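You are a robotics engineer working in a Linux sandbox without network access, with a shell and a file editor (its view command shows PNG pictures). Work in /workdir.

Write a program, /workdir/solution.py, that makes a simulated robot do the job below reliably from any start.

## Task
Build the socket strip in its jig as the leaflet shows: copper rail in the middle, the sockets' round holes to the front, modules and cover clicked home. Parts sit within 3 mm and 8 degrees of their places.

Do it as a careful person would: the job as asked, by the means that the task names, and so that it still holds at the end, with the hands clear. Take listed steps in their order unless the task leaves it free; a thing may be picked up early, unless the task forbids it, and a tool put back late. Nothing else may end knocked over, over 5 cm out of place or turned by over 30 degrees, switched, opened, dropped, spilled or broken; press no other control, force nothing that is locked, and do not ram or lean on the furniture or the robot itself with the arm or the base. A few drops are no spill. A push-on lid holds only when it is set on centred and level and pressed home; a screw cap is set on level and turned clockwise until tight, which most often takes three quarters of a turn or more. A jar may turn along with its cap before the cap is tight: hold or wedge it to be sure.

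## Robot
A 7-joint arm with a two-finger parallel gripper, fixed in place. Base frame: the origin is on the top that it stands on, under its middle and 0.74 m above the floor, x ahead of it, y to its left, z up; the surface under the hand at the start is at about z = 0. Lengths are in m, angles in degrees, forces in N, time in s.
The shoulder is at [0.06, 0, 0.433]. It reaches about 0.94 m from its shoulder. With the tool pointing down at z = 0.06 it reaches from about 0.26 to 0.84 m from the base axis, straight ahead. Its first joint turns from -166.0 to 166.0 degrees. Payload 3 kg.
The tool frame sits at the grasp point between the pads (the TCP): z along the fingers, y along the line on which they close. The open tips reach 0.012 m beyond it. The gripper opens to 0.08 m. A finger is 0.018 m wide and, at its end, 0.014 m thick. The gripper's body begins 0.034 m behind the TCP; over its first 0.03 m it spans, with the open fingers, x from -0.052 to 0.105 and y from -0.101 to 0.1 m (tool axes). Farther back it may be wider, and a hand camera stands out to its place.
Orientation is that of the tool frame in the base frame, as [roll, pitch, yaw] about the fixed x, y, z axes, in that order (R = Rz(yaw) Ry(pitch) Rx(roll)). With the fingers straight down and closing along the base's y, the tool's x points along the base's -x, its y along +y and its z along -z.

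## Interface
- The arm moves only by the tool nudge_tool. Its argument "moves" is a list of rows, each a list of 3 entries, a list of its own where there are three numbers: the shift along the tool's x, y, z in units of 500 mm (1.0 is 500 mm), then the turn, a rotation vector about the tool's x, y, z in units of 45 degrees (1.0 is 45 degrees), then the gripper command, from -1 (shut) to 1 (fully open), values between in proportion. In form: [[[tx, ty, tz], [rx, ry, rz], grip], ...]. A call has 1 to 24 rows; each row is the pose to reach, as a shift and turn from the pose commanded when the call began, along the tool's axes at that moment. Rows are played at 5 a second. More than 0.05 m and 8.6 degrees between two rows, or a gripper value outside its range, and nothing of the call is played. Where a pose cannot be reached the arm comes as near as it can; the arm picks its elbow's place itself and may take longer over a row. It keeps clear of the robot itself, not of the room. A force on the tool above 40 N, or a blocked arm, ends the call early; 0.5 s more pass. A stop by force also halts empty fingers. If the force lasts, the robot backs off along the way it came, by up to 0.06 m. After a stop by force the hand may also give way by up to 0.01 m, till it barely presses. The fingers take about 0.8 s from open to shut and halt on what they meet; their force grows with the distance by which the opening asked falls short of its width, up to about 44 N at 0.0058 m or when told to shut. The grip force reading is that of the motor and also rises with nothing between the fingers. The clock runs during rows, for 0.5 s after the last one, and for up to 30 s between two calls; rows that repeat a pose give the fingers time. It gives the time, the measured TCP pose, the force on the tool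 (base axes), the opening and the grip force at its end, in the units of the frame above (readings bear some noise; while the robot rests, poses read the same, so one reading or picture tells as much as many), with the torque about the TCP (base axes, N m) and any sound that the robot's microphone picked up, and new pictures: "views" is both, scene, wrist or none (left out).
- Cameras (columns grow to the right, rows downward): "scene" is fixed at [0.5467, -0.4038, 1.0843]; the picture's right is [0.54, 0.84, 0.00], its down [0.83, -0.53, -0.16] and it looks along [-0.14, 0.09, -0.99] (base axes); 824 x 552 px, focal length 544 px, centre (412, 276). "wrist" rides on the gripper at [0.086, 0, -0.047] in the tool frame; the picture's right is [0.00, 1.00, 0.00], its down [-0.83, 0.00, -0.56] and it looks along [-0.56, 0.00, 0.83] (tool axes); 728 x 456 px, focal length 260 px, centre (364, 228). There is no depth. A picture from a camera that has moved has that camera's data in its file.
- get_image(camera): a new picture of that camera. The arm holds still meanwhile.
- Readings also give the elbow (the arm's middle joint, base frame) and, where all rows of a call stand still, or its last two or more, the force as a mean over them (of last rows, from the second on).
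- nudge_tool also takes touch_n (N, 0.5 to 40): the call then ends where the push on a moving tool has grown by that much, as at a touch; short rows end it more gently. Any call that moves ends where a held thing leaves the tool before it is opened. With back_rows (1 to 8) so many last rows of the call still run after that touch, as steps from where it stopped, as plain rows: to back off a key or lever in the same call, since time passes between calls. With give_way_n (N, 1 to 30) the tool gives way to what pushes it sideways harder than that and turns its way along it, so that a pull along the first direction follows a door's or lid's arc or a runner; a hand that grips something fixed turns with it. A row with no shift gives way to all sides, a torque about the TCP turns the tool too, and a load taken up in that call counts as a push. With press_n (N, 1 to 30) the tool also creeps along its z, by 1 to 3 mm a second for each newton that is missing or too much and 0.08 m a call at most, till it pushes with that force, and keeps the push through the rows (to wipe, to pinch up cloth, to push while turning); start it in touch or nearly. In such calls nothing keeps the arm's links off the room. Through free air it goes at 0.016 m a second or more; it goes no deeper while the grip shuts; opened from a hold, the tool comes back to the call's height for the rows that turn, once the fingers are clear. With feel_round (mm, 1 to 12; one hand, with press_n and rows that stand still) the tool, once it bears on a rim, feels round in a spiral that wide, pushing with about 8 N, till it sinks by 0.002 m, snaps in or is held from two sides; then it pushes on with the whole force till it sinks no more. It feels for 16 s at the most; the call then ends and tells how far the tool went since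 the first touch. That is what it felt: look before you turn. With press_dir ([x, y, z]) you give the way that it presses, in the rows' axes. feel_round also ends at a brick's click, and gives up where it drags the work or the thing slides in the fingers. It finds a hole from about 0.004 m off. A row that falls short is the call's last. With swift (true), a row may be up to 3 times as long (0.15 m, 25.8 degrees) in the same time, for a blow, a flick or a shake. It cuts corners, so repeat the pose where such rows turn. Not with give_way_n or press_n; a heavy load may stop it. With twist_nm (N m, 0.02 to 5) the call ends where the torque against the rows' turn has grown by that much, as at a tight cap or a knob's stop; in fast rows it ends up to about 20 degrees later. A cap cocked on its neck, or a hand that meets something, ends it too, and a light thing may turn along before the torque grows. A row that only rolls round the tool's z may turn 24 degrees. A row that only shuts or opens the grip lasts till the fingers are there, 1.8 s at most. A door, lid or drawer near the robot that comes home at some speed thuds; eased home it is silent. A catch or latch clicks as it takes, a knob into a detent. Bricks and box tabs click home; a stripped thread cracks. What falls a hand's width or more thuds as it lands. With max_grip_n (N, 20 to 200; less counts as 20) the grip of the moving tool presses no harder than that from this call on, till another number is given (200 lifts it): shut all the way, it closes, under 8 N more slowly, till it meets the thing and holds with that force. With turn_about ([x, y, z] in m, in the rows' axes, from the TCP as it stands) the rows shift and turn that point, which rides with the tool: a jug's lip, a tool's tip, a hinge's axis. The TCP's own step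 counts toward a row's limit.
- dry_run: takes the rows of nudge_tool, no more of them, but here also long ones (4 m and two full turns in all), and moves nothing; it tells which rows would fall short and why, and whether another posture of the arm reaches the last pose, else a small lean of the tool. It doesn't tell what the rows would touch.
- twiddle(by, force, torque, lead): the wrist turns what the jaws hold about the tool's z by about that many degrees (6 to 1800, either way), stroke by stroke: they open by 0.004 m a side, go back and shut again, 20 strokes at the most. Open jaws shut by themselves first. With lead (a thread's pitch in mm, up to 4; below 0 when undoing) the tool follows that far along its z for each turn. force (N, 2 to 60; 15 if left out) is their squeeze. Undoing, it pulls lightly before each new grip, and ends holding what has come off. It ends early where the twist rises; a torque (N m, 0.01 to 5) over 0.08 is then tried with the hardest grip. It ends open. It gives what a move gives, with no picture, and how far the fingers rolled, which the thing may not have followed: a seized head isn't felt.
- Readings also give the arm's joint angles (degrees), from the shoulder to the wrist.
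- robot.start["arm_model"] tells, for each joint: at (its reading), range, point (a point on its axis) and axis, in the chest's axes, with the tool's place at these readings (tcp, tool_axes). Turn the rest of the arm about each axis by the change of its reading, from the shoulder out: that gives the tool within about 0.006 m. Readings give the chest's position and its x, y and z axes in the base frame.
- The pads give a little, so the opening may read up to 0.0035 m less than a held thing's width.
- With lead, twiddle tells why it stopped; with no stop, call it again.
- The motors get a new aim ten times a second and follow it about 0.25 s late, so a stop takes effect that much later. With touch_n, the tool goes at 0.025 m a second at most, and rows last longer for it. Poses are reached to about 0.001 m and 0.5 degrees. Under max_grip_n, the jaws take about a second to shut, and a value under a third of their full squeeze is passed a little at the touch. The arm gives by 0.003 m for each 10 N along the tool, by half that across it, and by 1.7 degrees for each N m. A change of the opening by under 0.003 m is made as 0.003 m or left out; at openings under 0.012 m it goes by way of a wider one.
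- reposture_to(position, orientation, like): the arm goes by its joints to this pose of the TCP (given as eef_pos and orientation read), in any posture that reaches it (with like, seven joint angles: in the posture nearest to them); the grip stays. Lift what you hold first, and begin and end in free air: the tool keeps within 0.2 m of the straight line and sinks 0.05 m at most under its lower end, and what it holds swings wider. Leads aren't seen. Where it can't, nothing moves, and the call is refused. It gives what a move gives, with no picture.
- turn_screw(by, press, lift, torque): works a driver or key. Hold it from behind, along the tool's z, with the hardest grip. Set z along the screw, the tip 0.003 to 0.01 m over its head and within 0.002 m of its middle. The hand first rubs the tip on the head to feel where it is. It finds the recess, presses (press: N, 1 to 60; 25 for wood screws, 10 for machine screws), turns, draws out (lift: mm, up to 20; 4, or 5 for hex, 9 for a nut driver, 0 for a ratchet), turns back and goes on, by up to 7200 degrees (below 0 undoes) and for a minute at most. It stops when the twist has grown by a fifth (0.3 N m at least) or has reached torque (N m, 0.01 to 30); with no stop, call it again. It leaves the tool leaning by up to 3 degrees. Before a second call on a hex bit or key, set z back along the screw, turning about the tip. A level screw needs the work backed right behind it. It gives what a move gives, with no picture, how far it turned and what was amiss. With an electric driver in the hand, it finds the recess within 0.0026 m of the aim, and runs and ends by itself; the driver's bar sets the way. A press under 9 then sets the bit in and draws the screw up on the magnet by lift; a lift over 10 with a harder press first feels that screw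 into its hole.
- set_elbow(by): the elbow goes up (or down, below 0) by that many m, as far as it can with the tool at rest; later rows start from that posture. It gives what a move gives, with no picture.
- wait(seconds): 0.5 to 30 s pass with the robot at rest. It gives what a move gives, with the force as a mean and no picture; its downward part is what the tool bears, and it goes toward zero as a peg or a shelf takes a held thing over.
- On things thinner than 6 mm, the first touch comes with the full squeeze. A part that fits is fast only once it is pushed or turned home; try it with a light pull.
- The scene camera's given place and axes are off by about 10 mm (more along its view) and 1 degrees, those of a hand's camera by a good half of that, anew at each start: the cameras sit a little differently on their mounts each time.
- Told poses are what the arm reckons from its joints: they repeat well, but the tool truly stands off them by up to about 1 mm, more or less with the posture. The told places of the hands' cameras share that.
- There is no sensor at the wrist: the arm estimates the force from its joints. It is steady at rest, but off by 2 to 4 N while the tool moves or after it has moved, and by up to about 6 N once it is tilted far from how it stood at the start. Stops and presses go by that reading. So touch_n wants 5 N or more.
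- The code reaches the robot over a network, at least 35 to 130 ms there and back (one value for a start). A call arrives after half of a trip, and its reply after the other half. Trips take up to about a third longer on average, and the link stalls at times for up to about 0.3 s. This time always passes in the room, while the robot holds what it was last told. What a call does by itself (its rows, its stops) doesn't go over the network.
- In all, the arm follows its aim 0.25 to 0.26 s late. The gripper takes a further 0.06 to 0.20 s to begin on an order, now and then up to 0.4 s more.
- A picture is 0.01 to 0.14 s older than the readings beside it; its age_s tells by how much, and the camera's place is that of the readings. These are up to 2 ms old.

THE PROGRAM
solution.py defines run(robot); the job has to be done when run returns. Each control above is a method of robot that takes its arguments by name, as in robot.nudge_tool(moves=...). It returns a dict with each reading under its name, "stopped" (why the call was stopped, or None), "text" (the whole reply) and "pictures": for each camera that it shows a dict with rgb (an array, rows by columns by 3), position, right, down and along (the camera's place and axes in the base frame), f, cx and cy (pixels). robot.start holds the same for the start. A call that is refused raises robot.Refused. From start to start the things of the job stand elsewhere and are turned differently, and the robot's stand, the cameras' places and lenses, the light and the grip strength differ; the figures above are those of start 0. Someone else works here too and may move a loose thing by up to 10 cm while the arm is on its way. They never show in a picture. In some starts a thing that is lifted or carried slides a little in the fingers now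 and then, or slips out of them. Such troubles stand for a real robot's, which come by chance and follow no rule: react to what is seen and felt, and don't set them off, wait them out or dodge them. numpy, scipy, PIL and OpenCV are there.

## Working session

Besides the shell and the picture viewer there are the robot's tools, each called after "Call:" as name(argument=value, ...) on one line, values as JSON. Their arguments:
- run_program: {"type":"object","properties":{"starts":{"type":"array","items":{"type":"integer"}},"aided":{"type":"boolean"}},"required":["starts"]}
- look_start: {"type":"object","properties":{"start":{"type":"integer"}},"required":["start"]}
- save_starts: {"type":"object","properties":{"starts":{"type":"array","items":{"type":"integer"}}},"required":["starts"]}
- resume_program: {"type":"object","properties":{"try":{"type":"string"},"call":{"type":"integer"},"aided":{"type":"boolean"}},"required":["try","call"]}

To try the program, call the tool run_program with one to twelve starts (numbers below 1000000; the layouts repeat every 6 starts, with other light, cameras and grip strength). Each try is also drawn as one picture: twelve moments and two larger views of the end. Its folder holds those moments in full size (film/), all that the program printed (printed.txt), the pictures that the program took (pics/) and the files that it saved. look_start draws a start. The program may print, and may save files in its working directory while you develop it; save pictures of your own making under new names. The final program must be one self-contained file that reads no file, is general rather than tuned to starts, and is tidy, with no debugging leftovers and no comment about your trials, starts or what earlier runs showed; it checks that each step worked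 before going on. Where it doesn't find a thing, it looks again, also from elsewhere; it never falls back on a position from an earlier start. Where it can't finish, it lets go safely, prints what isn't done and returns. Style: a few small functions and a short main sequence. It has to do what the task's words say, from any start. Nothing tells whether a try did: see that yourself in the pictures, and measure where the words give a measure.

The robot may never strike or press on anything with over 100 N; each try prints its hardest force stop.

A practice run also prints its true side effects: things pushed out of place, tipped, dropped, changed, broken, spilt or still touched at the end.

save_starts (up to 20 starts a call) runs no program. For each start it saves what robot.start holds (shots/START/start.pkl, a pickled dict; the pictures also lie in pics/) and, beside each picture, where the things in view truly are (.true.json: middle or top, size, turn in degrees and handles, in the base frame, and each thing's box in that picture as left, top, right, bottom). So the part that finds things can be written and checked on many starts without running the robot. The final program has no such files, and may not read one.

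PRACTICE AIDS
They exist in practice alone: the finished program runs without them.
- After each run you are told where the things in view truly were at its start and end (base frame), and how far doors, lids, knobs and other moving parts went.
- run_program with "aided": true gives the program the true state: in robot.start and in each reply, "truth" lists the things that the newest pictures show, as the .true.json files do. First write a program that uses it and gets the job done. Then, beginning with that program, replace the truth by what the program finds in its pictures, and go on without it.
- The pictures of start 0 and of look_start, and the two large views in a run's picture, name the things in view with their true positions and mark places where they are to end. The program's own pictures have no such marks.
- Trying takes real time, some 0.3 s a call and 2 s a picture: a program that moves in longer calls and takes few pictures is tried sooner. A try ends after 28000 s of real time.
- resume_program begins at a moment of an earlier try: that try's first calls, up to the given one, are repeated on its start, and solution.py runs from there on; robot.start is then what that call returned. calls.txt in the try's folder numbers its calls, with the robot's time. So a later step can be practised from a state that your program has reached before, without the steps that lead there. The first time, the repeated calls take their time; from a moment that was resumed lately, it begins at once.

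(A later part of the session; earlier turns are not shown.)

```bash
cd /workdir; cat src/e_plan.py
```

```text
# ---------------------------------------------------------------- reach and room

HAND = MM * np.array([box(-35, 35, -100, 100, -100, -37), box(-53, 107, -19, 19, -85, -34), block(92, 92, -250, -100)])
TABLE = (np.array([block(4000, 4000, -100, 0)]) * MM, np.eye(4))
HOVER = 45 * MM
EASY = 14  # the most strain at which the arm still works exactly
EASES = (None, (12, 0), (12, 5))  # tilt and lift at which a part may be let go
TIPPED = shift(0, 5 * MM, -7.7 * MM)  # where a flat rail comes to stand when it tips off a ledge
DETOURS = (  # mm up and away from the leaflet
    (0, 0), (20, 0), (45, 0), (80, 0), (0, 60), (130, 0), (25, 120), (200, 0), (80, 160), (280, 0),
)


def raised(pose, height):
    return shift(z=height) @ pose


def backed(pose, distance=HOVER):
    return pose @ shift(z=-distance)


def levelled(pose):
    """The level pose on the table under a pose."""
    return shift(*pose[:2, 3]) @ turn(z=yaw_of(pose))


def station(frame, x, y, z, heading, pitch):
    """The tool's pose that puts the camera at a point of a frame."""
    pose = frame @ turn(z=heading) @ DOWN @ turn(y=pitch)
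    pose[:3, 3] = apply(frame, [x, y, z]) - pose[:3, :3] @ CAMERA[:3, 3]
    return pose


class Chain:
    """The arm's joints, within ranges that keep its elbow up."""

    def __init__(self, start):
        model = start["arm_model"]
        self.zero, self.axes = np.array(model["at"]), unit(np.array(model["axis"]))
        self.points = np.add(model["point"], start["chest position"])
        self.tip = shift(*np.add(model["tcp"], start["chest position"]))
        self.tip[:3, :3] = Rotation.from_matrix(np.transpose(model["tool_axes"])).as_matrix()
        self.low, self.high = (np.array(model["range"]) + [5, -5]).T
        self.low[2:5], self.high[2:5] = (-40, 38, -100), (40, 171, 100)

    def links(self, joints):
        steps = [shift(*point) @ turn(*axis * angle) @ shift(*-point)
                 for point, axis, angle in zip(self.points, self.axes, joints - self.zero)]
        return list(itertools.accumulate(steps, np.matmul))

    def tool(self, joints):
        return self.links(joints)[-1] @ self.tip

    def forearm(self, joints):
        """Boxes round the forearm and the wrist."""
        links = self.links(joints)
        elbow = apply(links[3], self.points[3])
        wrist, motor = apply(links[5], [self.points[5], self.points[5] + 80 * MM * self.axes[5]])
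        centres = np.linspace([elbow, elbow], [wrist, motor], 5).reshape(-1, 3)
        return centres[:, None] + np.array([[-55], [55]]) * MM

    def solve(self, goal, seed=None):
        """The joints for a pose of the tool, or None."""
        if seed is None:
            bearing = np.degrees(np.arctan2(goal[1, 3], goal[0, 3] - self.points[0, 0]))
            seed = [bearing, 20, 0, 125, 0, 30, (bearing - yaw_of(goal) + 45) % 360 - 225]

        def misses(joints):
            error = self.tool(joints) - goal
            return np.r_[error[:3, 3] / MM, error[:3, :3].ravel() * 200, 0.02 * joints[2:5:2]]

        seed = np.clip(seed, self.low + 1, self.high - 1)
        result = least_squares(misses, seed, bounds=(self.low, self.high), max_nfev=40)
        return result.x if np.abs(result.fun[:12]).max() < 0.5 else None


class Grasp:
    """A way to hold a part. pose is the tool's, in the part's frame, as the fingers shut; held is the
    same once the part is lifted, and release as it is let go at its seat."""

    def __init__(self, kind, heading, pitch, roll, offset, origin=None):
        body, twist = SHAPES[kind].solids[0], abs((heading + 45) % 90 - 45)
        origin = shift(z=GRIP_HEIGHTS[kind] * MM) if origin is None else origin
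        level = origin @ turn(z=heading) @ shift(-offset * MM) @ DOWN @ turn(y=pitch)
        self.pose = level @ shift(z=10 * MM) @ turn(x=roll) @ shift(z=-10 * MM)
        self.heading = heading
        self.held = level if kind in RAILS else self.pose
        self.release = raised(self.held, 5.3 * MM * (kind in RAILS))
        self.width = 2 * np.abs(apply(inverse(level), corners_of(body))[:, 1]).max()
        self.opening = min(self.width + (7 if kind == FLAT else 12.5) * MM, 80 * MM)
        self.cost = abs(pitch) / 2 + 2 * abs(roll) + 1.5 * twist + abs(offset) / 2 + (heading != 180)


@functools.cache
def seating_grasps(kind):
    """Grasps across a part, with the hand nearly upright. A rail is held off its middle, so
    that the camera sees its end, and it rolls into line with the pads as they shut."""
    rolls = (0, 5, -5, 10, -10, 14, -14, 18, -18, 22, -22) if kind in RAILS else (0,)
    offsets = (-28,) if kind in RAILS else (0, 30, -30, 60, -60) if kind in ("shell", "cover") else (0,)
    return [Grasp(kind, *way) for way in itertools.product((0, 180), (0, 8, -8, 15), rolls, offsets)]


@functools.cache
def righting_grasps(kind):
    """Grasps from any slant, for a module that has fallen over; the tips are some depth inside its nearest edge."""
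    grasps = []
    for heading, pitch, depth in itertools.product(range(0, 360, 90), range(-175, 180, 10), (6, 10, 15)):
        half = np.ptp(SHAPES[kind].solids[0], axis=0)[[heading // 90 % 2, 2]] / 2 / MM
        back, core = turn(y=-pitch)[::2, 2], np.maximum(half - depth, 0)
        x, z = np.clip(40 * back, -core, core) + 12 * back
        grasps.append(Grasp(kind, heading, pitch, 0, -x, shift(z=(half[1] + z) * MM)))
        grasps[-1].cost = 140 - 5 * depth
    return grasps


@functools.cache
def flat_grasps():
    """Grasps for a rail that lies on its side."""
    ways = itertools.product((0, 180), [0], (0, 12, -12, 22, -22), (35, -35, 50, -50, 65, -65, 80, -80, 95, -95))
    return [Grasp(FLAT, *way) for way in ways]


@functools.cache
def fetching_grasps(kind, lie):
    """Grasps that are good enough to bring a module out of a tight place as it lies. None squeezes a button."""
    body, origins = SHAPES[kind].solids[0], [None]
    if lie:
        half = np.abs(LIES[lie][2, :3]) @ np.ptp(body, axis=0) / 2
        heights = np.unique(np.maximum(half - 3 * MM, np.array([13, 16, 19]) * MM - half))
        origins = [shift(*body.mean(axis=0)) @ inverse(LIES[lie]) @ shift(z=height) for height in heights]
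    offsets = (0, np.ptp(body, axis=0).min() / MM / 3)
    ways = itertools.product(range(0, 360, 15), (0, -10, 15, 25, 35, 45, 55), (0, 10, -10, 20, -20), offsets, origins)
    grasps = [Grasp(kind, *way) for way in ways]
    return [grasp for grasp in grasps if kind not in WITH_BUTTON or abs(grasp.pose[2, 1]) < 0.55]


def eased(shape, pose, grasp, tilt, lift):
    """Where to let a part go so that it ends at a pose: tilted to keep the hand more upright, and lifted."""
    axis = unit(np.cross((pose @ grasp.held)[:3, 2], [0, 0, -1])) @ pose[:3, :3]
    return raised(shape.resting(pose @ turn(*axis * tilt)), lift * MM)


class Planner:
    """Chooses grasps and routes that the arm can reach and that keep it clear of things."""

    def __init__(self, chain, scene):
        self.chain, self.scene, self.margin = chain, scene, 2.5 * MM

    def room(self, tool, opening, obstacles, approach=0.0):
        """The gap round the hand at a pose, and on the last stretch of its way there."""
        hand = np.concatenate([HAND, fingers(opening, tips=10)])
        hand[:, 0, 2] -= approach
        return gap(hand, tool, [TABLE, *obstacles])

    def arm_room(self, joints):
        """The gap between the forearm and the leaflet, the one thing that stands so high."""
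        return gap(self.chain.forearm(joints), np.eye(4), [(leaflet.shape.solids, leaflet.pose)
                                                           for leaflet in self.scene.all("leaflet")])

    def grasp_room(self, part, pose, hold, opening):
        return self.room(pose @ hold, opening, [*self.scene.solids(part), (part.shape.solids, pose)], HOVER)

    def strain(self, tool):
        """How awkward the arm stands at a pose and on the way in; infinite where it can't get there."""
        postures = []
        for pose in (tool, backed(tool)):
            postures.append(self.chain.solve(pose))
            if postures[-1] is None or self.arm_room(postures[-1]) < 0:
                return np.inf
        slack = np.minimum(postures - self.chain.low, self.chain.high - postures)
        return np.abs(postures)[:, 2:5:2].mean() / 3 + 2 * max(0, 8 - slack.min())

    def allows(self, part, pose, hold, opening, slack=0.0, strain=np.inf):
        return self.grasp_room(part, pose, hold, opening) > self.margin - slack and self.strain(pose @ hold) < strain

    def picks(self, part, pose, choice, worst=np.inf):
        """The grasps that can take a part lying at a pose, the best first."""
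        rooms = [self.grasp_room(part, pose, grasp.pose, grasp.opening) for grasp in choice]
        queue = sorted((choice[i].cost - 6 * min(room / MM, 6), i, False)
                       for i, room in enumerate(rooms) if room > self.margin)
        while queue:
            cost, i, solved = heapq.heappop(queue)
            if solved:
                yield choice[i]
            elif (strain := self.strain(pose @ choice[i].pose)) < worst:
                heapq.heappush(queue, (cost + strain, i, True))

    def vacancies(self, part, tumbles):
        """Free places on the table for a part that lies in one of these ways."""
        poses = [part.shape.resting(place @ turn(z=yaw) @ tumble)
                 for place in self.scene.vacant for yaw in (0, 90, -90, 180) for tumble in tumbles]
        return [pose for pose in poses if gap(part.shape.solids, pose, self.scene.solids(part)) > 8 * MM]

    def ledges(self, rail):
        """Places on the edge of the jig's plate, over which a flat rail tips upright."""
        spots = [(x, 48.5) for x in range(175, 100, -15)], [(0, 201.2), (15, 201.2), (30, 201.2)]
        poses = [self.scene.all("jig")[0].pose @ turn(z=yaw) @ shift(x * side * MM, y * MM)
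                 for yaw in (0, 180, 90, 270) for x, y in spots[yaw % 180 > 0] for side in SIDES]
        landing = TIPPED @ shift(y=4 * MM)
        return [pose for pose in poses if gap(rail.shape.solids, pose @ landing, self.scene.solids(rail)) > 3 * MM]

    def mover(self, part, grasps, targets, onward, eases=EASES):
        """Gives a function that plans to put a part down at one of the targets from which it can be taken onward."""
        useful = functools.cache(lambda i: onward(targets[i]))

        def plan(origin):
            for grasp in self.picks(part, origin, grasps):
                for ease, (i, target) in itertools.product(eases, enumerate(targets)):
                    release = eased(part.shape, target, grasp, *ease) if ease else target
                    if self.allows(part, release, grasp.held, grasp.opening, strain=EASY) and useful(i):
                        return grasp, (release, target)
            return None
        return plan

    def plan(self, part, origin, seat):
        """A grasp for a part lying at origin. If that grasp can't seat it, also a stopover: the poses in
        which the part is let go and comes to rest, to be taken anew. None where it can't be taken."""
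        seats = functools.cache(lambda grasp: self.allows(part, seat, grasp.release, grasp.opening, strain=EASY))

        def direct(pose):
            grasps = self.picks(part, pose, seating_grasps(part.kind), EASY)
            return next(((grasp, None) for grasp in grasps if seats(grasp)), None)

        if part.form == FLAT:
            tip = self.mover(part, flat_grasps(), self.ledges(part), lambda pose: direct(pose @ TIPPED), [None])
            return tip(origin) or self.mover(part, flat_grasps(), self.vacancies(part, LIES[:1]), direct)(origin)
        plan = direct(origin)
        return plan if plan or part.kind not in MODULES else self.first_move(part, origin, direct)

    def first_move(self, part, origin, direct):
        """The first move of a module that can't go straight to its seat: stand it up, carry it out, or roll it."""
        stand = self.mover(part, righting_grasps(part.kind), self.vacancies(part, LIES[:1]), direct)
        carries = [self.mover(part, fetching_grasps(part.kind, i), self.vacancies(part, [lie]), stand if i else direct)
                   for i, lie in enumerate(LIES) if lie[2, :3] @ origin[2, :3] > 0.7]
        roll = self.mover(part, righting_grasps(part.kind), self.vacancies(part, LIES[1:4]), stand)
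        moves = carries if origin[2, 2] > 0.95 else [stand, *carries, roll]
        return next(filter(None, (move(origin) for move in moves)), None)

    def slides(self, rail):
        """Free ways to slide a rail along, then aside, each as a list of motions; the shortest come first.
        None leads away from the arm's base, as the fingers would dig in."""
        others, level = self.scene.solids(rail), levelled(rail.pose)
        tight = min(gap(rail.shape.solids, raised(rail.pose, 1.5 * MM), others), 0) - 0.5 * MM
        outward = unit(level[:2, 3] - self.chain.points[0, :2]) @ level[:2, :2]
        slides = itertools.product((0, 30, -30, 55, -55, 80, -80, 120, -120, 170, -170),
                                   (0, 4, -4, 9, -9, 16, -16, 30, -30), (0, 3, -3, 6, -6))
        slides = [slide for slide in slides if any(slide[:2]) and (np.sign(slide[:2]) * outward).max() < 0.55]
        for x, y, yaw in sorted(slides, key=lambda slide: np.abs(slide) @ [1, 1, 4]):
            steps = [level @ shift(x * MM * along, y * MM * aside) @ turn(z=yaw * aside) @ inverse(level)
                     for along, aside in ((0, 0), (1 / 3, 0), (2 / 3, 0), (1, 0), (1, 0.5), (1, 1))]
            if all(gap(rail.shape.solids, raised(step @ rail.pose, 1.5 * MM), others) >= tight for step in steps):
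                yield steps

    def drag(self, rail, seat):
        """Poses of the shut fingers that drag a rail to where there is room to take it; or None."""
        others, level = self.scene.solids(rail), levelled(rail.pose)
        top = apply(rail.pose, corners_of(rail.shape.bounds))[:, 2].max()
        presses = [level @ shift(x * MM, y * MM, top + 14 * MM) @ turn(z=heading) @ DOWN
                   for x in (0, 40, -40) for y in (0, 6, -6, 11, -11) for heading in (90, 270, 180)]
        for steps in self.slides(rail):
            if self.plan(rail, steps[-1] @ raised(level, rail.pose[2, 3]), seat):
                for path in ([step @ press for step in steps] for press in presses):
                    free = all(self.room(raised(pose, -2 * MM), 0, others) > 0.5 * MM for pose in path)
                    if free and self.strain(path[0]) < EASY:
                        return path[0], path[3], path[5]
        return None

    def leeway(self, joints, opening, load, margin):
        """How much room there is to spare round the arm, and beyond a margin round the hand and its load."""
        tool, obstacles = self.chain.tool(joints), self.scene.solids(load)
        carried = gap(load.shape.solids, tool @ load.in_hand, obstacles) if load else np.inf
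        return min(self.arm_room(joints), self.room(tool, opening, obstacles) - margin, carried - margin)

    def clear(self, start, end, opening, load, margin, least=0.0):
        """Whether there is some least leeway all the way between two postures."""
        path = np.linspace(start, end, int(np.abs(end - start) @ [0.6, 0.6, 0.3, 0.4, 0.2, 0.2, 0.2]) + 2)
        return all(self.leeway(joints, opening, load, margin) >= least for joints in path)

    def route(self, start, goal, opening, load):
        """Postures that lead to a pose by the least detour up and away from the leaflet; None if there is no way."""
        end = self.chain.solve(goal)
        if end is None:
            return None
        away = sum(unit(leaflet.pose[:3, 2] * [1, 1, 0]) for leaflet in self.scene.all("leaflet")) + np.zeros(3)
        tight = min(0, self.leeway(start, opening, load, 2 * MM)), 0

        @functools.cache
        def aside(side, up, out):
            joints = (start, end)[side]
            if up + out == 0:
                return joints
            moved = self.chain.solve(shift(*away * out * MM) @ raised(self.chain.tool(joints), up * MM), joints)
            return moved if moved is not None and self.clear(joints, moved, opening, load, MM, tight[side]) else None

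        detours = sorted(itertools.product(DETOURS, DETOURS), key=np.sum)
        for margin, (leave, arrive) in itertools.product((14, 7, 3), detours):
            first, last = aside(0, *leave), aside(1, *arrive)
            if first is not None and last is not None and self.clear(first, last, opening, load, margin * MM):
                swing = np.linspace(first, last, int(abs(last - first)[0] / 45) + 2)[1:]
                return [first] * any(leave) + list(swing) + [end] * any(arrive)
        return None
```

```bash
cd /workdir; cat src/a_geo.py src/b_model.py src/b_parts.py
```

```text
"""Builds the socket strip in its jig, in the leaflet's order.

Everything is found by fitting edge models of the kit to pictures of the wrist camera, which is first calibrated
on the jig. Each part is measured again just before it is gripped and once more in the hand, is pushed home until
it snaps, and is checked in its seat. Parts that have been moved or have slipped out are looked for anew.
Poses are 4 x 4 matrices, in m; angles are in degrees.
"""
import contextlib
import copy
import functools
import heapq
import itertools

import cv2
import numpy as np
from scipy.optimize import least_squares
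from scipy.spatial.transform import Rotation

MM = 0.001


# ---------------------------------------------------------------- poses

def shift(x=0.0, y=0.0, z=0.0):
    pose = np.eye(4)
    pose[:3, 3] = x, y, z
    return pose


def turn(x=0.0, y=0.0, z=0.0):
    """The pose of a rotation vector, in degrees."""
    pose = np.eye(4)
    pose[:3, :3] = cv2.Rodrigues(np.radians([x, y, z]))[0]
    return pose


def turn_of(pose):
    return Rotation.from_matrix(pose[:3, :3]).as_rotvec(degrees=True)


def yaw_of(pose):
    return np.degrees(np.arctan2(pose[1, 0], pose[0, 0]))


def inverse(pose):
    return np.linalg.inv(pose)


def apply(pose, points):
    return np.asarray(points) @ pose[:3, :3].T + pose[:3, 3]


def unit(vectors):
    return vectors / (np.linalg.norm(vectors, axis=-1, keepdims=True) + 1e-12)


DOWN = turn(x=180)


# ---------------------------------------------------------------- shapes, in mm

def box(x0, x1, y0, y1, z0, z1):
    return np.sort([[x0, y0, z0], [x1, y1, z1]], axis=0).astype(float)


def block(length, width, z0, z1, x=0.0, y=0.0):
    return box(x - length / 2, x + length / 2, y - width / 2, y + width / 2, z0, z1)


def outline(length, width, z, x=0.0, y=0.0, bright=0):
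    """The four edges of a level rectangle. bright: 1 if it is lighter than its
    surroundings, -1 if darker, 0 if that depends on the light."""
    corners = [(x + a * length / 2, y + b * width / 2, z) for a, b in ((-1, -1), (1, -1), (1, 1), (-1, 1))]
    return [(corners[i - 1], corners[i], bright) for i in range(4)]


def ring(radius, z, x=0.0, y=0.0, bright=0):
    angles = np.linspace(0, 2 * np.pi, 13)
    corners = np.c_[x + radius * np.cos(angles), y + radius * np.sin(angles), np.full(13, z)]
    return [(a, b, bright) for a, b in zip(corners, corners[1:])]


def wires(solid, floor=True):
    """The edges of a box; those of its floor can be left out."""
    (x, y, _), (length, width, _) = solid.mean(axis=0), solid[1] - solid[0]
    top, bottom = (outline(length, width, z, x, y) for z in solid[::-1, 2])
    return top + [(a[0], b[0], 0) for a, b in zip(top, bottom)] + (bottom if floor else [])


def corners_of(solid):
    return np.array(list(itertools.product(*solid.T)))


def hidden(points, eye, solids, pose):
    """Which points lie behind one of the boxes as seen from the eye."""
    start = apply(inverse(pose), points)[:, None]
    ray = apply(inverse(pose), eye) - start + 1e-12
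    near, far = np.sort([(solids[:, 0] + 0.3 * MM - start) / ray, (solids[:, 1] - 0.3 * MM - start) / ray], axis=0)
    return (np.maximum(near.max(axis=2), 0) < np.minimum(far.min(axis=2), 1)).any(axis=1)


class Shape:
    """Boxes that fill space and hide things, and points along the edges that a camera sees.
    A line on a round surface comes with that surface's normal: it is an edge only when seen from the side."""

    def __init__(self, solids, edges):
        self.solids = np.array(solids) * MM
        self.bounds = np.array([self.solids[:, 0].min(axis=0), self.solids[:, 1].max(axis=0)])
        rows = []
        for start, end, bright, *normal in edges:
            run = np.subtract(end, start)
            count = int(np.clip(np.linalg.norm(run) / 2, 1, 40))
            rows += [np.r_[(start + run * (i + 0.5) / count) * MM, unit(run), normal or [0, 0, 0], bright]
                     for i in range(count)]
        self.points, self.tangents, self.normals, bright = np.split(np.array(rows), [3, 6, 9], axis=1)
        self.bright = bright[:, 0]

    def shows(self, eye, pose):
        """Which edge points show from the eye."""
        eye = apply(inverse(pose), eye)
        sideways = np.abs((unit(eye - self.points) * self.normals).sum(axis=1)) < 0.26
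        return sideways & ~hidden(self.points, eye, self.solids, np.eye(4))

    def squashed(self, width):
        """The shape of a soft thing that is squeezed to a width."""
        shape, scale = copy.copy(self), [1, width / np.ptp(self.bounds[:, 1]), 1]
        shape.points, shape.solids = self.points * scale, self.solids * scale
        return shape

    def resting(self, pose):
        """A pose, raised or lowered until the shape's lowest corner is on the table."""
        return shift(z=-min(apply(pose, corners_of(solid))[:, 2].min() for solid in self.solids)) @ pose


def gap(solids, pose, others):
    """A lower bound on the distance from some boxes to other (boxes, pose); below 0 where they overlap."""
    least = np.inf
    for boxes, frame in others:
        relative = inverse(pose) @ frame
        theirs = relative[:3, :3].T
        axes = unit(np.vstack([np.eye(3), theirs, np.cross(np.eye(3)[:, None], theirs).reshape(9, 3) + 1e-6])).T
        apart = np.abs((apply(relative, boxes.mean(axis=1)) - solids.mean(axis=1)[:, None]) @ axes)
        extents = (np.ptp(solids, axis=1) @ np.abs(axes))[:, None] + np.ptp(boxes, axis=1) @ np.abs(theirs @ axes)
        least = min(least, (apart - extents / 2).max(axis=2).min())
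    return least


# ---------------------------------------------------------------- the kit, in mm; each origin is under the middle

SIDES = (-1, 1)
RAILS, FLAT = ("copper", "brass"), "flat rail"
BAYS = (-35.5, 10.5, 56.5, 102.5)  # the sockets' places along the shell
CLIPS = (-93.4, -69, -23, 23, 69, 93.4)  # the clips' places along a rail
POCKETS = {  # place along the shell, length and width
    "boot": (-153, 18, 22), "switch": (-126.5, 22, 30), "breaker": (-99.5, 20, 28),
    "surge": (-76.5, 14, 38), "charger": (147.5, 23, 38),
}


def jig_shape():
    """The origin is on top of the plate. Each guide is chamfered towards the shell."""
    guides = [(block(40, 10.2, 0, 4, 135 * a, 34.8 * b), block(40, 8.4, 4, 7, 135 * a, 35.7 * b))
              for a in SIDES for b in SIDES]
    guides += [(block(10.2, 14.2, 0, 4, 173.8, 19.8 * b), block(8.4, 14.2, 4, 7, 174.7, 19.8 * b)) for b in SIDES]
    stop = block(10.2, 54, 0, 4, -173.8), block(8.4, 54, 4, 7, -174.7)
    edges = outline(398.5, 93, 0)
    for foot, top in guides + [stop]:
        edges += wires(foot)[8:] + wires(top)[:4]
    bolts = [block(8, 8, 0, 3, 189.5 * a, 38 * b) for a in SIDES for b in SIDES]
    return Shape([*stop, block(398.5, 93, -8, 0), *itertools.chain(*guides), *bolts], edges)


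def shell_shape():
    solids = [block(336, 58, 0, 3), block(17, 22, 0, 4, 176.5)]
    edges = outline(335.7, 58, 7.8) + outline(17, 22.2, 4, 176.5)[1:] + outline(328, 46.5, 12.3, bright=-1)[1::2]
    edges += outline(328, 44, 7.8, bright=-1)[::2]
    for side in SIDES:
        solids += [box(-168, 168, 23.3 * side, 29 * side, 0, 8), box(-165, 165, 23.3 * side, 26 * side, 0, 13),
                   block(4, 58, 0, 8, 166 * side)]
        for x in (-62, 129):
            solids += [block(5.2, 7.2, 0, 11, x, 7.5 * side)]
            edges += outline(5.2, 7.2, 11, x, 7.5 * side, 1)[::2] + outline(5.2, 9.9, 9.5, x, 7.5 * side, 1)[1::2]
        for x in np.arange(-58.5, 126, 46):
            edges += outline(3.3, 4, 11.9, x, 21.5 * side, 1)[::2]
    for x, length, width in POCKETS.values():
        edges += outline(length + 4.75, width + 4.75, 10, x, 0, 1) + outline(length + 0.55, width + 0.55, 9, x, 0, -1)
        solids += [wall for side in SIDES for wall in (block(length + 4, 2, 0, 9, x, side * (width / 2 + 1.3)),
                                                       block(2, width + 4, 0, 9, x + side * (length / 2 + 1.3)))]
    return Shape(solids, edges)


def cover_shape():
    body = block(335, 57.4, 0, 30)
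    windows = [(-126.5, 15, 23.8), (-99.5, 11, 11), (-76.5, 6.3, 6.3), (147.5, 19.4, 32.4)]
    windows += [(x, 38.4, 38.2) for x in BAYS]
    return Shape([body], wires(body) + [e for x, *size in windows for e in outline(*size, 31, x, 0, -1)])


def rail_shape():
    edges = outline(195, 1.2, 13)[1::2] + outline(195, 4.4, 0.6)[1::2]
    for x, side in itertools.product(CLIPS, SIDES):
        corners = [(x + dx, 2.2 * side, z) for dx, z in ((-4, 1), (-4, 12.6), (4, 12.6), (4, 1))]
        edges += [(a, b, 0) for a, b in zip(corners, corners[1:])]
    return Shape([block(195, 1.2, 0, 13)], edges)


def flat_rail_shape():
    """A rail on its side, its foot towards +y."""
    edges = [((-97.5, 6.5, z), (97.5, 6.5, z), 0) for z in (0, 4.4)]
    edges += [((a + 4, y, z), (b - 4, y, z), 0) for a, b in zip(CLIPS, CLIPS[1:])
              for y, z in ((-6.15, 2.8), (5.3, 4.4))]
    for x in CLIPS:
        corners = [(x + dx, y, 4.4) for dx, y in ((-4, 5.3), (-4, -6.65), (4, -6.65), (4, 5.3))]
        edges += [(a, b, 0) for a, b in zip(corners, corners[1:])]
    return Shape([block(195, 12.4, 0, 2.8)], edges)


def rack_shape():
    bars = [box(57 * a, 67 * a, y0, y1, 6, 12) for a in SIDES for y0, y1 in ((-27, -3), (3, 27), (-39, -33), (33, 39))]
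    return Shape([*bars, block(180, 84, 0, 6)], outline(179.7, 83.7, 5.8) + [e for bar in bars for e in wires(bar)])


def module_shape(length, width, height, cap, marks):
    body = block(length, width, 0, height)
    return Shape([body, cap], wires(body) + marks)


def boot_shape():
    normals = [np.array([0, np.cos(angle), np.sin(angle)]) for angle in np.linspace(0, 2 * np.pi, 13)]
    mouth = [(-35, 0, 16.5) + 4.6 * normal for normal in normals]
    tail = [((-9, 0, 16.5) + 7.3 * normal, end, 0, *normal) for normal, end in zip(normals[1:], mouth[1:])]
    rim = [(a, b, 0) for a, b in zip(mouth, mouth[1:])]
    return module_shape(17.5, 21.3, 27.6, box(-34, -9, -3.5, 3.5, 13, 20), tail + rim)


SHAPES = {
    "jig": jig_shape(), "rack": rack_shape(), "shell": shell_shape(), "cover": cover_shape(),
    "copper": rail_shape(), "brass": rail_shape(), FLAT: flat_rail_shape(),
    "leaflet": Shape([box(-210, 210, 0, 100, -6, 0), box(-210, 210, 100, 300, -6, 0)], outline(420, 300, 0, 0, 150, 1)),
    "socket": module_shape(43.7, 45.6, 31.5, block(35.7, 35.7, 31, 35.6),
                           outline(35.7, 35.6, 35.6) + ring(2.75, 35.8, 0, -7.85, -1)
                           + outline(2.1, 7.9, 35.8, -6.3, 4.5, -1) + outline(2.1, 7.9, 35.8, 6.3, 4.5, -1)),
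    "charger": module_shape(22.6, 37.3, 31.7, block(17.7, 30, 31, 35.5),
                            outline(17.7, 30, 35.6)
                            + outline(12.3, 5, 35.7, 0, -8, -1) + outline(12.3, 5, 35.7, 0, 8, -1)),
    "surge": module_shape(13.7, 37.5, 30.7, block(4, 4, 30, 35), ring(2.55, 34.8, bright=1)),
    "switch": module_shape(21.4, 29.3, 31.5, block(14.5, 23.3, 31, 38.2),
                           outline(14.5, 23.3, 38.2) + outline(14.5, 23.3, 31.7)),
    "breaker": module_shape(19.8, 27.7, 30.8, block(8.5, 8.5, 30, 38.5),
                            ring(5, 38.3, bright=-1) + ring(5, 30.8, bright=-1)),
    "boot": boot_shape(),
}
RESTS = {  # how things stand whose origin isn't on the table
    "jig": shift(z=8 * MM), "leaflet": shift(z=5.3 * MM) @ turn(x=60), **dict.fromkeys(RAILS, shift(z=6 * MM)),
}
GREY, BLACK, RED = (0, 180, 0, 0.25, 0.6, 9), (0, 180, 0, 0.5, 0, 0.65), (0, 13, 0.5, 1, 0.3, 9)
PAINTS = {  # hue and its tolerance, least and most saturation, least and most brightness against the picture's median
    "rack": BLACK, "shell": GREY, "cover": GREY, "leaflet": GREY, "boot": BLACK,
    "socket": (216, 22, 0.35, 1, 0.2, 9), "charger": (23, 10, 0.55, 1, 0.3, 9), "breaker": (46, 12, 0.58, 1, 0.3, 9),
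    "surge": (125, 22, 0.38, 1, 0.2, 9), "switch": RED, "jig": RED,
    "copper": (15, 15, 0.45, 1, 0.3, 9), "brass": (46, 12, 0.5, 1, 0.3, 9),
}
MODULES = ("socket", *POCKETS)
WITH_BUTTON = ("switch", "breaker")
LIES = [np.eye(4), turn(y=90), turn(x=90), turn(x=-90), turn(y=-90)]  # upright, or on a side
TUMBLES = [*LIES[:4], turn(x=180), turn(y=-27)]  # also upside down, or propped up at one end
TWO_WAY = ("rack", "charger", "surge", "switch", "breaker", *RAILS)  # the same after half a turn
TWINS = {  # other poses in which a thing looks nearly the same
    "socket": [turn(z=yaw) for yaw in (90, 180, 270)], **dict.fromkeys(("shell", "cover", "boot", FLAT), [turn(z=180)]),
}
STAND = MM * np.array([  # what the arm itself stands on
    block(230, 160, 0, 67), block(160, 230, 0, 67), box(-198, 148, -132, 216, 67, 103),
    box(-55, 102, -112, 0, 103, 150), box(-45, 102, -95, 0, 150, 215), box(-15, 132, -72, 72, 103, 520),
])
GRIP_HEIGHTS = {"shell": 14, "copper": 20.5, "brass": 20.5, "socket": 30, "charger": 28, "surge": 28, "switch": 28,
                "breaker": 28, "boot": 26, "cover": 28, FLAT: 12.6}
STEPS = [  # the leaflet's order, with each part's place in the shell (the shell's own is in the jig)
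    ("shell", 0, 0, 0), ("copper", 33.5, 0, 4), ("brass", 33.5, 15, 4), ("brass", 33.5, -15, 4),
    *[("socket", x, 0, 4) for x in BAYS],
    *[(kind, POCKETS[kind][0], 0, 4) for kind in ("charger", "surge", "switch", "breaker", "boot")], ("cover", 0, 0, 8),
]
```

```bash
cd /workdir; cat src/c_view.py src/f_arm.py; cat dev/t_case.py dev/ov.py dev/log.py dev/mk.sh dev/ed.py
```

```text
# ---------------------------------------------------------------- pictures and pose fitting

CAMERA = shift(0.086, 0, -0.047) @ turn(y=-34.23) @ turn(z=90)  # in the tool's frame
OPPONENT = np.float32([[1 / 3, 1 / 3, 1 / 3], [0.8, -0.8, 0], [0.4, 0.4, -0.8]])


def nudged(pose, change):
    """A pose changed along and about its own axes (mm and degrees)."""
    return pose @ shift(*change[:3] * MM) @ turn(*change[3:])


def fingers(opening, tips=13):
    """The boxes that the two fingers fill, in the tool's frame."""
    gape = opening / 2 / MM
    sections = (10, 0, 15, -9, tips), (12, 1, 22, -22, -9), (13, 1, 30, -60, -22)
    return MM * np.array([box(-half, half, side * (gape + inner), side * (gape + outer), z0, z1)
                          for side in SIDES for half, inner, outer, z0, z1 in sections])


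class View:
    """A picture of the wrist camera. mount is the correction of the camera's told pose."""

    def __init__(self, picture, opening, mount):
        self.rgb = picture["rgb"].astype(np.float32)
        self.colour = cv2.GaussianBlur(self.rgb @ OPPONENT.T, (0, 0), 0.6)
        self.focal, self.centre = picture["f"], np.array([picture["cx"], picture["cy"]]) - 0.5
        self.told = shift(*picture["position"])
        axes = np.transpose([picture[axis] for axis in ("right", "down", "along")])
        self.told[:3, :3] = Rotation.from_matrix(axes).as_matrix()
        self.tool = self.told @ inverse(CAMERA)
        self.opening, self.mount = opening, mount

    @property
    def camera(self):
        return nudged(self.told, self.mount)

    def project(self, points):
        local = apply(inverse(self.camera), points)
        return local[..., :2] / np.maximum(local[..., 2:], 1e-3) * self.focal + self.centre

    def on_level(self, pixels, z):
        """The points at height z that these pixels show."""
        camera, flat = self.camera, (np.asarray(pixels) - self.centre) / self.focal
        rays = flat @ camera[:3, :2].T + camera[:3, 2]
        return camera[:3, 3] + rays * (z - camera[2, 3]) / np.minimum(rays[..., 2:], -1e-3)

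    def sees(self, points, things=(), margin=4):
        """Which points are in the picture, and not behind the fingers or one of the things."""
        pixels = self.project(points)
        seen = ((pixels > margin) & (pixels < 2 * self.centre - margin)).all(axis=1)
        for solids, pose in [(fingers(self.opening), self.tool), *things]:
            if seen.any():
                seen[seen] = ~hidden(points[seen], self.camera[:3, 3], solids, pose)
        return seen

    def edges(self, points, tangents, bright, reach):
        """Looks for an edge within reach pixels of each point. Gives the edges' places,
        their normals, and weights from 0 to 1 that grow with the contrast."""
        pixels = self.project(points)
        along = unit(self.project(points + tangents * 1e-4) - pixels)
        normals = along[:, ::-1] * [1, -1]
        steps = np.arange(-reach - 1, reach + 1.25, 0.5)
        line = pixels[:, None] + normals[:, None] * steps[:, None]
        profile = sum(cv2.remap(self.colour, np.float32(line + along[:, None] * side), None, cv2.INTER_CUBIC,
                                borderMode=cv2.BORDER_REPLICATE) for side in (-1.2, 0, 1.2)) / 3
        slope = profile[:, 2:] - profile[:, :-2]
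        strength = np.linalg.norm(slope, axis=2)
        strength = np.where(bright[:, None] * slope[..., 0] < 0, 0, strength)
        before, middle, after = strength[:, :-2], strength[:, 1:-1], strength[:, 2:]
        peaks = (middle >= before) & (middle > after)
        best = np.argmax(peaks * np.sqrt(middle) / (1 + (steps[2:-2] / reach) ** 2), axis=1)
        before, middle, after, peak = (a[np.arange(len(best)), best] for a in (before, middle, after, peaks))
        offset = steps[2:-2][best] + 0.25 * peak * (before - after) / np.minimum(before + after - 2 * middle, -1e-6)
        return pixels + normals * offset[:, None], normals, peak * middle ** 2 / (middle ** 2 + 6 ** 2)


def edge_matches(shape, pose, views, things, reach):
    """For each view that shows a shape: the view, the points that it shows, and the edges found near them."""
    points, tangents, matches = apply(pose, shape.points), shape.tangents @ pose[:3, :3].T, []
    for view in views:
        seen = view.sees(points, things) & shape.shows(view.camera[:3, 3], pose)
        if seen.any():
            edges = view.edges(points[seen], tangents[seen], shape.bright[seen], reach)
            matches.append((view, shape.points[seen], *edges))
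    return matches


def robust_step(misses, change, spread, contrast, reach):
    """A least squares step that discounts far misses and keeps the whole change within its expected spread."""
    base, step = misses(change), np.zeros(len(spread))
    slopes = np.array([(misses(change + probe) - base) / 0.01 for probe in np.eye(len(spread)) * 0.01]).T
    for scale in (reach, reach / 2, reach / 3, reach / 3):
        weights = contrast / (1 + ((base + slopes @ step) / scale) ** 2) / reach ** 2
        step = -np.linalg.solve(slopes.T * weights @ slopes + np.diag(spread ** -2),
                                slopes.T * weights @ base + change / spread ** 2)
    return step


def fit(shape, pose, views, freedom, things=(), reaches=(6, 4, 2.5, 1.5, 1.5), axes=None, calibrate=False):
    """Moves a shape's edges onto those in the views. freedom is the expected error of the pose (3 x mm,
    3 x degrees) in the given axes; things are the (boxes, pose) that may hide it. With calibrate, the
    camera's mount is corrected too. Gives the pose and the share of its edges that were found."""
    spread = np.r_[freedom, [8, 8, 8, 1, 1, 1] if calibrate else []] + 1e-6
    change, mount, frame = np.zeros(len(spread)), views[0].mount.copy(), shift(*pose[:3, 3])
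    frame[:3, :3] = np.eye(3) if axes is None else axes[:3, :3]
    local = inverse(frame) @ pose

    def misses(change):
        if calibrate:
            views[0].mount[:] = mount + change[6:]
        moved = nudged(frame, change[:6]) @ local
        return np.concatenate([((view.project(apply(moved, points)) - places) * normals).sum(axis=1)
                               for view, points, places, normals, _ in matches])

    for reach in reaches:
        matches = edge_matches(shape, nudged(frame, change[:6]) @ local, views, things, reach)
        if sum(len(match[1]) for match in matches) < 12:
            return pose, 0.0
        contrast = np.concatenate([match[4] for match in matches])
        change = change + robust_step(misses, change, spread, contrast, reach)
        share = np.mean(contrast * np.exp(-misses(change) ** 2))
    return nudged(frame, change[:6]) @ local, share


# ---------------------------------------------------------------- the arm

class Mishap(Exception):
    """A step went wrong and can be tried again."""


class Arm:
    """Moves the tool. Its poses are those that go with the wrist camera's told place."""

    def __init__(self, robot):
        self.robot, self.reply, self.opening = robot, robot.start, robot.start["width"]
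        self.chain, self.mount, self.bias = Chain(robot.start), np.zeros(6), np.zeros(3)
        self.aim, self.snapped, self.emptied = self.pose, False, False

    @property
    def pose(self):
        pose = shift(*self.bias + self.reply["eef_pos"])
        pose[:3, :3] = Rotation.from_euler("xyz", self.reply["orientation"], degrees=True).as_matrix()
        return pose

    @property
    def joints(self):
        return np.array(self.reply["joint angles"])

    @property
    def width(self):
        return self.reply["width"]

    def note(self, reply):
        self.reply = reply
        self.snapped |= "snap" in str(reply.get("heard"))
        self.emptied |= "left the tool" in str(reply["stopped"])

    def move(self, goal, step=0.04, rest=0, **options):
        """Goes straight to a pose. Tells whether it got there without a stop."""
        change = inverse(self.aim) @ goal
        along, about = change[:3, 3], turn_of(change)
        count = min(22, 1 + int(max(np.linalg.norm(along) / step, np.linalg.norm(about) / 8)))
        grip = float(np.clip(self.opening / 0.04 - 1, -1, 1))
        shares = np.linspace(0, 1, count + 1)[1:]
        rows = [[list(along * share / 0.5), list(about * share / 45), grip] for share in shares]
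        self.note(self.robot.nudge_tool(moves=rows + rows[-1:] * rest, **options))
        arrived = not self.reply["stopped"] and not any("reach" in key for key in self.reply)
        self.aim = goal if arrived else self.pose
        return arrived

    def settle(self, goal, **options):
        """Goes to a pose, then makes up for what the joints fall short by."""
        arrived = self.move(goal, rest=1, **options)
        for _ in range(3):
            miss = (self.pose - goal)[:3, 3] * [1, 1, 0]
            if not arrived or np.linalg.norm(miss) < 0.5 * MM:
                break
            self.aim = shift(*0.7 * miss) @ goal
            arrived = self.move(goal, rest=1)
        return arrived

    def grip(self, opening):
        self.opening = opening
        self.move(self.aim, rest=2)

    def swing(self, joints):
        """Goes to a posture by the joints, else in short straight moves. Tells whether it got there."""
        goal = self.chain.tool(joints)
        angles = Rotation.from_matrix(goal[:3, :3]).as_euler("xyz", degrees=True)
        try:
            self.note(self.robot.reposture_to(position=list(goal[:3, 3]), orientation=list(angles), like=list(joints)))
        except self.robot.Refused:
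            path = np.linspace(self.joints, joints, 2 + int(np.abs(joints - self.joints).max() / 15))[1:]
            return all(self.move(self.chain.tool(posture)) for posture in path)
        self.aim = self.pose
        return not self.reply["stopped"]

    def look(self):
        view = View(self.robot.get_image(camera="wrist")["pictures"]["wrist"], self.width, self.mount)
        self.bias, self.aim = view.tool[:3, 3] - self.reply["eef_pos"], view.tool
        return view
exec(open('/workdir/dev/ov.py').read())
import time
_gi=Grasp.__init__
def _g(s,k,*w): _gi(s,k,*w); s.way=tuple(int(x) for x in w[:4])
Grasp.__init__=_g
for run in sys.argv[1:]:
    ks=sorted(int(f[-7:-4]) for f in glob.glob(f'/workdir/runs/{run}/v*.pkl'))[-3:]
    S=[state(run,k) for k in ks]; sc=S[0][1]; t=[t for t in sc.things if t.lost][0]
    sc.vacant=pickle.load(open(f'/workdir/runs/{run}/v{ks[0]:03d}.pkl','rb'))['vacant']
    sc.recover(t,[v for v,_ in S][::-1]); pl=Planner(Chain(pickle.load(open(f'/workdir/runs/{run}/start.pkl','rb'))),sc)
    seat=sc.all('shell')[0].pose@shift(*np.array([s[1:] for s in STEPS if s[0]==t.kind][0])*MM); out=run+' '+t.kind; t0=time.time()
    for n in range(5):
        for pl.margin in (2.5*MM,1.2*MM):
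            plan=pl.plan(t,t.pose,seat)
            if plan: break
        if not plan: out+=' NOPLAN'; break
        g,stop=plan; out+=f' {g.way}'
        if stop is None: break
        rel,rest=stop; out+=f'[lean{np.degrees(np.arccos(-(t.pose@g.pose)[2,2])):.0f}>{np.degrees(np.arccos(-(rel@g.held)[2,2])):.0f} ease{np.linalg.norm(turn_of(inverse(rel)@rest)):.0f} up{rest[2,2]:.0f} {time.time()-t0:.0f}s]'
        t.pose=rest
    print(out,flush=True)
exec(open('/workdir/dev/tools.py').read())
np.set_printoptions(suppress=True,linewidth=160)
def state(run,k):
    f=sorted(glob.glob(f'/workdir/runs/{run}*/v{int(k):03d}.pkl'))[0]; D=pickle.load(open(f,'rb'))
    v=View(D['pic'],D['width'],D['mount'].copy()); sc=Scene(); sc.bench=D['bench']; sc.load=None; sc.enough=D.get('enough',.46); v.truth=D.get('truth')
    for kind,pose,ih,seated in D['things']:
        t=Thing(kind,pose); t.seated=seated; t.in_hand=ih; sc.things.append(t)
        if ih is not None: t.pose=v.tool@ih; sc.load=t
    for t,l,f in zip(sc.things,D.get('lost',()),D.get('forms',())): t.lost=l; t.form=f
    v.joints=D['joints']
    return v,sc
def raw(v,x0,y0,x1,y1,s):
    return cv2.resize(np.clip(v.rgb[y0:y1,x0:x1,::-1],0,255).astype(np.uint8),None,fx=s,fy=s,interpolation=cv2.INTER_CUBIC)


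# ======== development logging ========
import pickle, time, sys
np.set_printoptions(suppress=True, linewidth=200, precision=1)
_print=print
def print(*a):
    with open('log.txt','a') as f: _print(*a,file=f)
    if not str(a[0]).startswith((' ','==')): _print(*[str(x)[:150] for x in a])
_J=[None]; _N=[0]; _T0=time.time()
def _d(A,B):
    D=inverse(A)@B; return np.r_[D[:3,3]*1000,turn_of(D)].round(1)
def _p(T): return f"({T[0,3]*1000:.1f},{T[1,3]*1000:.1f},{T[2,3]*1000:.1f}) yaw {yaw_of(T):.1f} tilt {np.degrees(np.arccos(np.clip(abs(T[2,2]),0,1))):.1f}"
def _wrap(cls,name):
    def deco(f):
        old=getattr(cls,name); setattr(cls,name,lambda s,*a,**k:f(old,s,*a,**k))
    return deco
_fit=fit; _S=[]
def fit(*a,**k):
    r=_fit(*a,**k); _S.append(r); return r
def _tail(s):
    r=s.reply; return f"t{r['time_s']:.0f} F{r['wrist_force']} w{r['width']*1000:.1f} g{r['grip_force']}"+''.join(f' {k}={v}' for k,v in r.items() if v and (k in('heard','stopped') or 'reach' in k or 'hardest' in k))
@_wrap(Arm,'look')
def _(old,s):
    g=s.robot.get_image; got=[]
    class R:
        def get_image(_,**k): got.append(g(**k)); return got[0]
    r=s.robot; s.robot=R(); v=old(s); s.robot=r; _N[0]+=1; v.name=str(_N[0]); J=_J[0]
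    pickle.dump({'pic':got[0]['pictures']['wrist'],'width':s.width,'mount':s.mount.copy(),'bench':J.scene.bench,'vacant':J.scene.vacant,'enough':J.scene.enough,'lost':[t.lost for t in J.scene.things],'forms':[t.form for t in J.scene.things],'truth':got[0].get('truth'),'things':[(t.kind,t.pose,t.in_hand if t is J.load else None,t.seated) for t in J.scene.things],'joints':s.joints},open(f'v{_N[0]:03d}.pkl','wb'))
    print(f'  look v{_N[0]} bias',s.bias*1000)
    for t in J.scene.things:
        if t.lost or t.form==FLAT:
            for x in got[0].get('truth') or []:
                if np.linalg.norm(np.subtract(x['centre'][:2],t.pose[:2,3]))<.12 and t.kind in x['name'].replace('strip ',''): print('  TRUTH',x['name'],x['centre'],x['yaw'],'tilt',x['tilt'],x['foot_top_z'])
    return v
@_wrap(Arm,'move')
def _(old,s,goal,*a,**k):
    r=old(s,goal,*a,**k); print('    move',sys._getframe(2).f_code.co_name,_d(goal,s.pose),_tail(s)); return r
@_wrap(Arm,'swing')
def _(old,s,q):
    g=s.robot.reposture_to; rb=s.robot
    class R:
        Refused=rb.Refused; nudge_tool=staticmethod(rb.nudge_tool)
        def reposture_to(_,**k):
            try: return g(**k)
            except rb.Refused as e: print('!   refused',str(e)); raise
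    s.robot=R(); r=old(s,q); s.robot=rb; print('    swing' if r else '!   swing',q.round(),'off',np.abs(s.joints-q).max().round(),f'z{s.pose[2,3]*1000:.0f}',_tail(s)); return r
_gi=Grasp.__init__
def _g(s,k,*w): _gi(s,k,*w); s.way=tuple(int(x) for x in w[:4])
Grasp.__init__=_g
@_wrap(Assembly,'__init__')
def _(old,s,r): _J[0]=s; pickle.dump({k:v for k,v in r.start.items() if k!='pictures'},open('start.pkl','wb')); old(s,r)
@_wrap(Scene,'best_fit')
def _(old,s,t,*a):
    r=old(s,t,*a); s.last=getattr(s,'last',[])+[round(float(r[1]),2)]; return r
@_wrap(Scene,'find')
def _(old,s,t,views,*a,**k):
    P=t.pose; s.last=[]; t0=time.time(); r=old(s,t,views,*a,**k); print('  find' if r else '  NOFIND',t.kind,s.last,_p(t.pose),_d(P,t.pose) if t in s.things else '',f'{time.time()-t0:.0f}s'); return r
@_wrap(Scene,'recover')
def _(old,s,t,views):
    s.last=[]; t0=time.time(); r=old(s,t,views); print('  recover' if r else '  NORECOVER',t.form,s.last,_p(t.pose),f'{time.time()-t0:.0f}s'); return r
@_wrap(Assembly,'hunt')
def _(old,s,t): old(s,t); print('  hunted',t.form,_p(t.pose),t.lost,[round(float(x[1]),2) for x in _S[-3:]])
@_wrap(Planner,'drag')
def _(old,s,t,*a):
    t0=time.time(); r=old(s,t,*a); print('  drag',r and [_p(x) for x in r],f'{time.time()-t0:.0f}s'); return r
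@_wrap(Assembly,'calibrate')
def _(old,s,v): r=old(s,v); print(f'  mount{len(v)}',s.arm.mount.round(2).tolist(),'share',round(_S[-1][1],2),_p(s.base.pose)); return r
@_wrap(Assembly,'find_rails')
def _(old,s,v): s.scene.last=[]; old(s,v); print('  rails',s.scene.last,[(t.kind,_p(t.pose)) for t in s.scene.things[-3:]])
@_wrap(Assembly,'choose')
def _(old,s,*a):
    t0=time.time(); r=old(s,*a); print('  plan',r[0].kind,_p(r[0].pose),r[1] and r[1].way,'via '+_p(r[2][0]) if r[2] is not None else '',s.planner.margin*1000,f'{time.time()-t0:.0f}s'); return r
@_wrap(Assembly,'measure_load')
def _(old,s,v):
    P=v.tool@s.load.in_hand; n=len(_S); r=old(s,v); print('  load',_d(P,s.load.pose),round(_S[n][1],2),[(round(float(x[1]),2),_d(P,x[0]).tolist()) for x in sorted(_S[n+1:],key=lambda r:-r[1])[:1]]); return r
@_wrap(Assembly,'measure_base')
def _(old,s,v):
    P=s.base.pose; old(s,v); print('  base',_d(P,_S[-1][0]),round(_S[-1][1],2))
@_wrap(Assembly,'sits')
def _(old,s,part,place):
    r=old(s,part,place); print('  sits' if r else '! sits',part.kind,_d(s.base.pose@place,_S[-1][0]),round(_S[-1][1],2)); return r
@_wrap(Assembly,'install')
def _(old,s,kind,place): print('==',kind,f'real {time.time()-_T0:.0f}s'); return old(s,kind,place)
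_ste=slid_to_end
def slid_to_end(v,P):
    r=_ste(v,P); print('  end',_d(P,r)[0]); return r
@_wrap(Assembly,'bed_rail')
def _(old,s,*a):
    r=old(s,*a); print('  bed' if r else '! bed',r); return r
_shine=Scene.shine
def _sh(s,r,P,m,v):
    x=_shine(s,r,P,m,v); print('  shine',m,r.form,round(x,2),_p(P)); return x
Scene.shine=_sh
#!/bin/bash
cd /workdir; cat src/[a-g]_*.py "$@" > solution.py; python -m py_compile solution.py
def sub(f,a,b,n=1):
    s=open(f).read(); assert s.count(a)>=1,(f,a); open(f,'w').write(s.replace(a,b) if n==0 else s.replace(a,b,n))
def between(f,a,b,new):
    s=open(f).read(); i=s.index(a); j=s.index(b,i); open(f,'w').write(s[:i]+new+s[j:])
p,c,d,e,f,g,l=['/workdir/'+x for x in ('src/b_parts.py','src/c_view.py','src/d_search.py','src/e_plan.py','src/f_arm.py','src/g_job.py','dev/log.py')]
```

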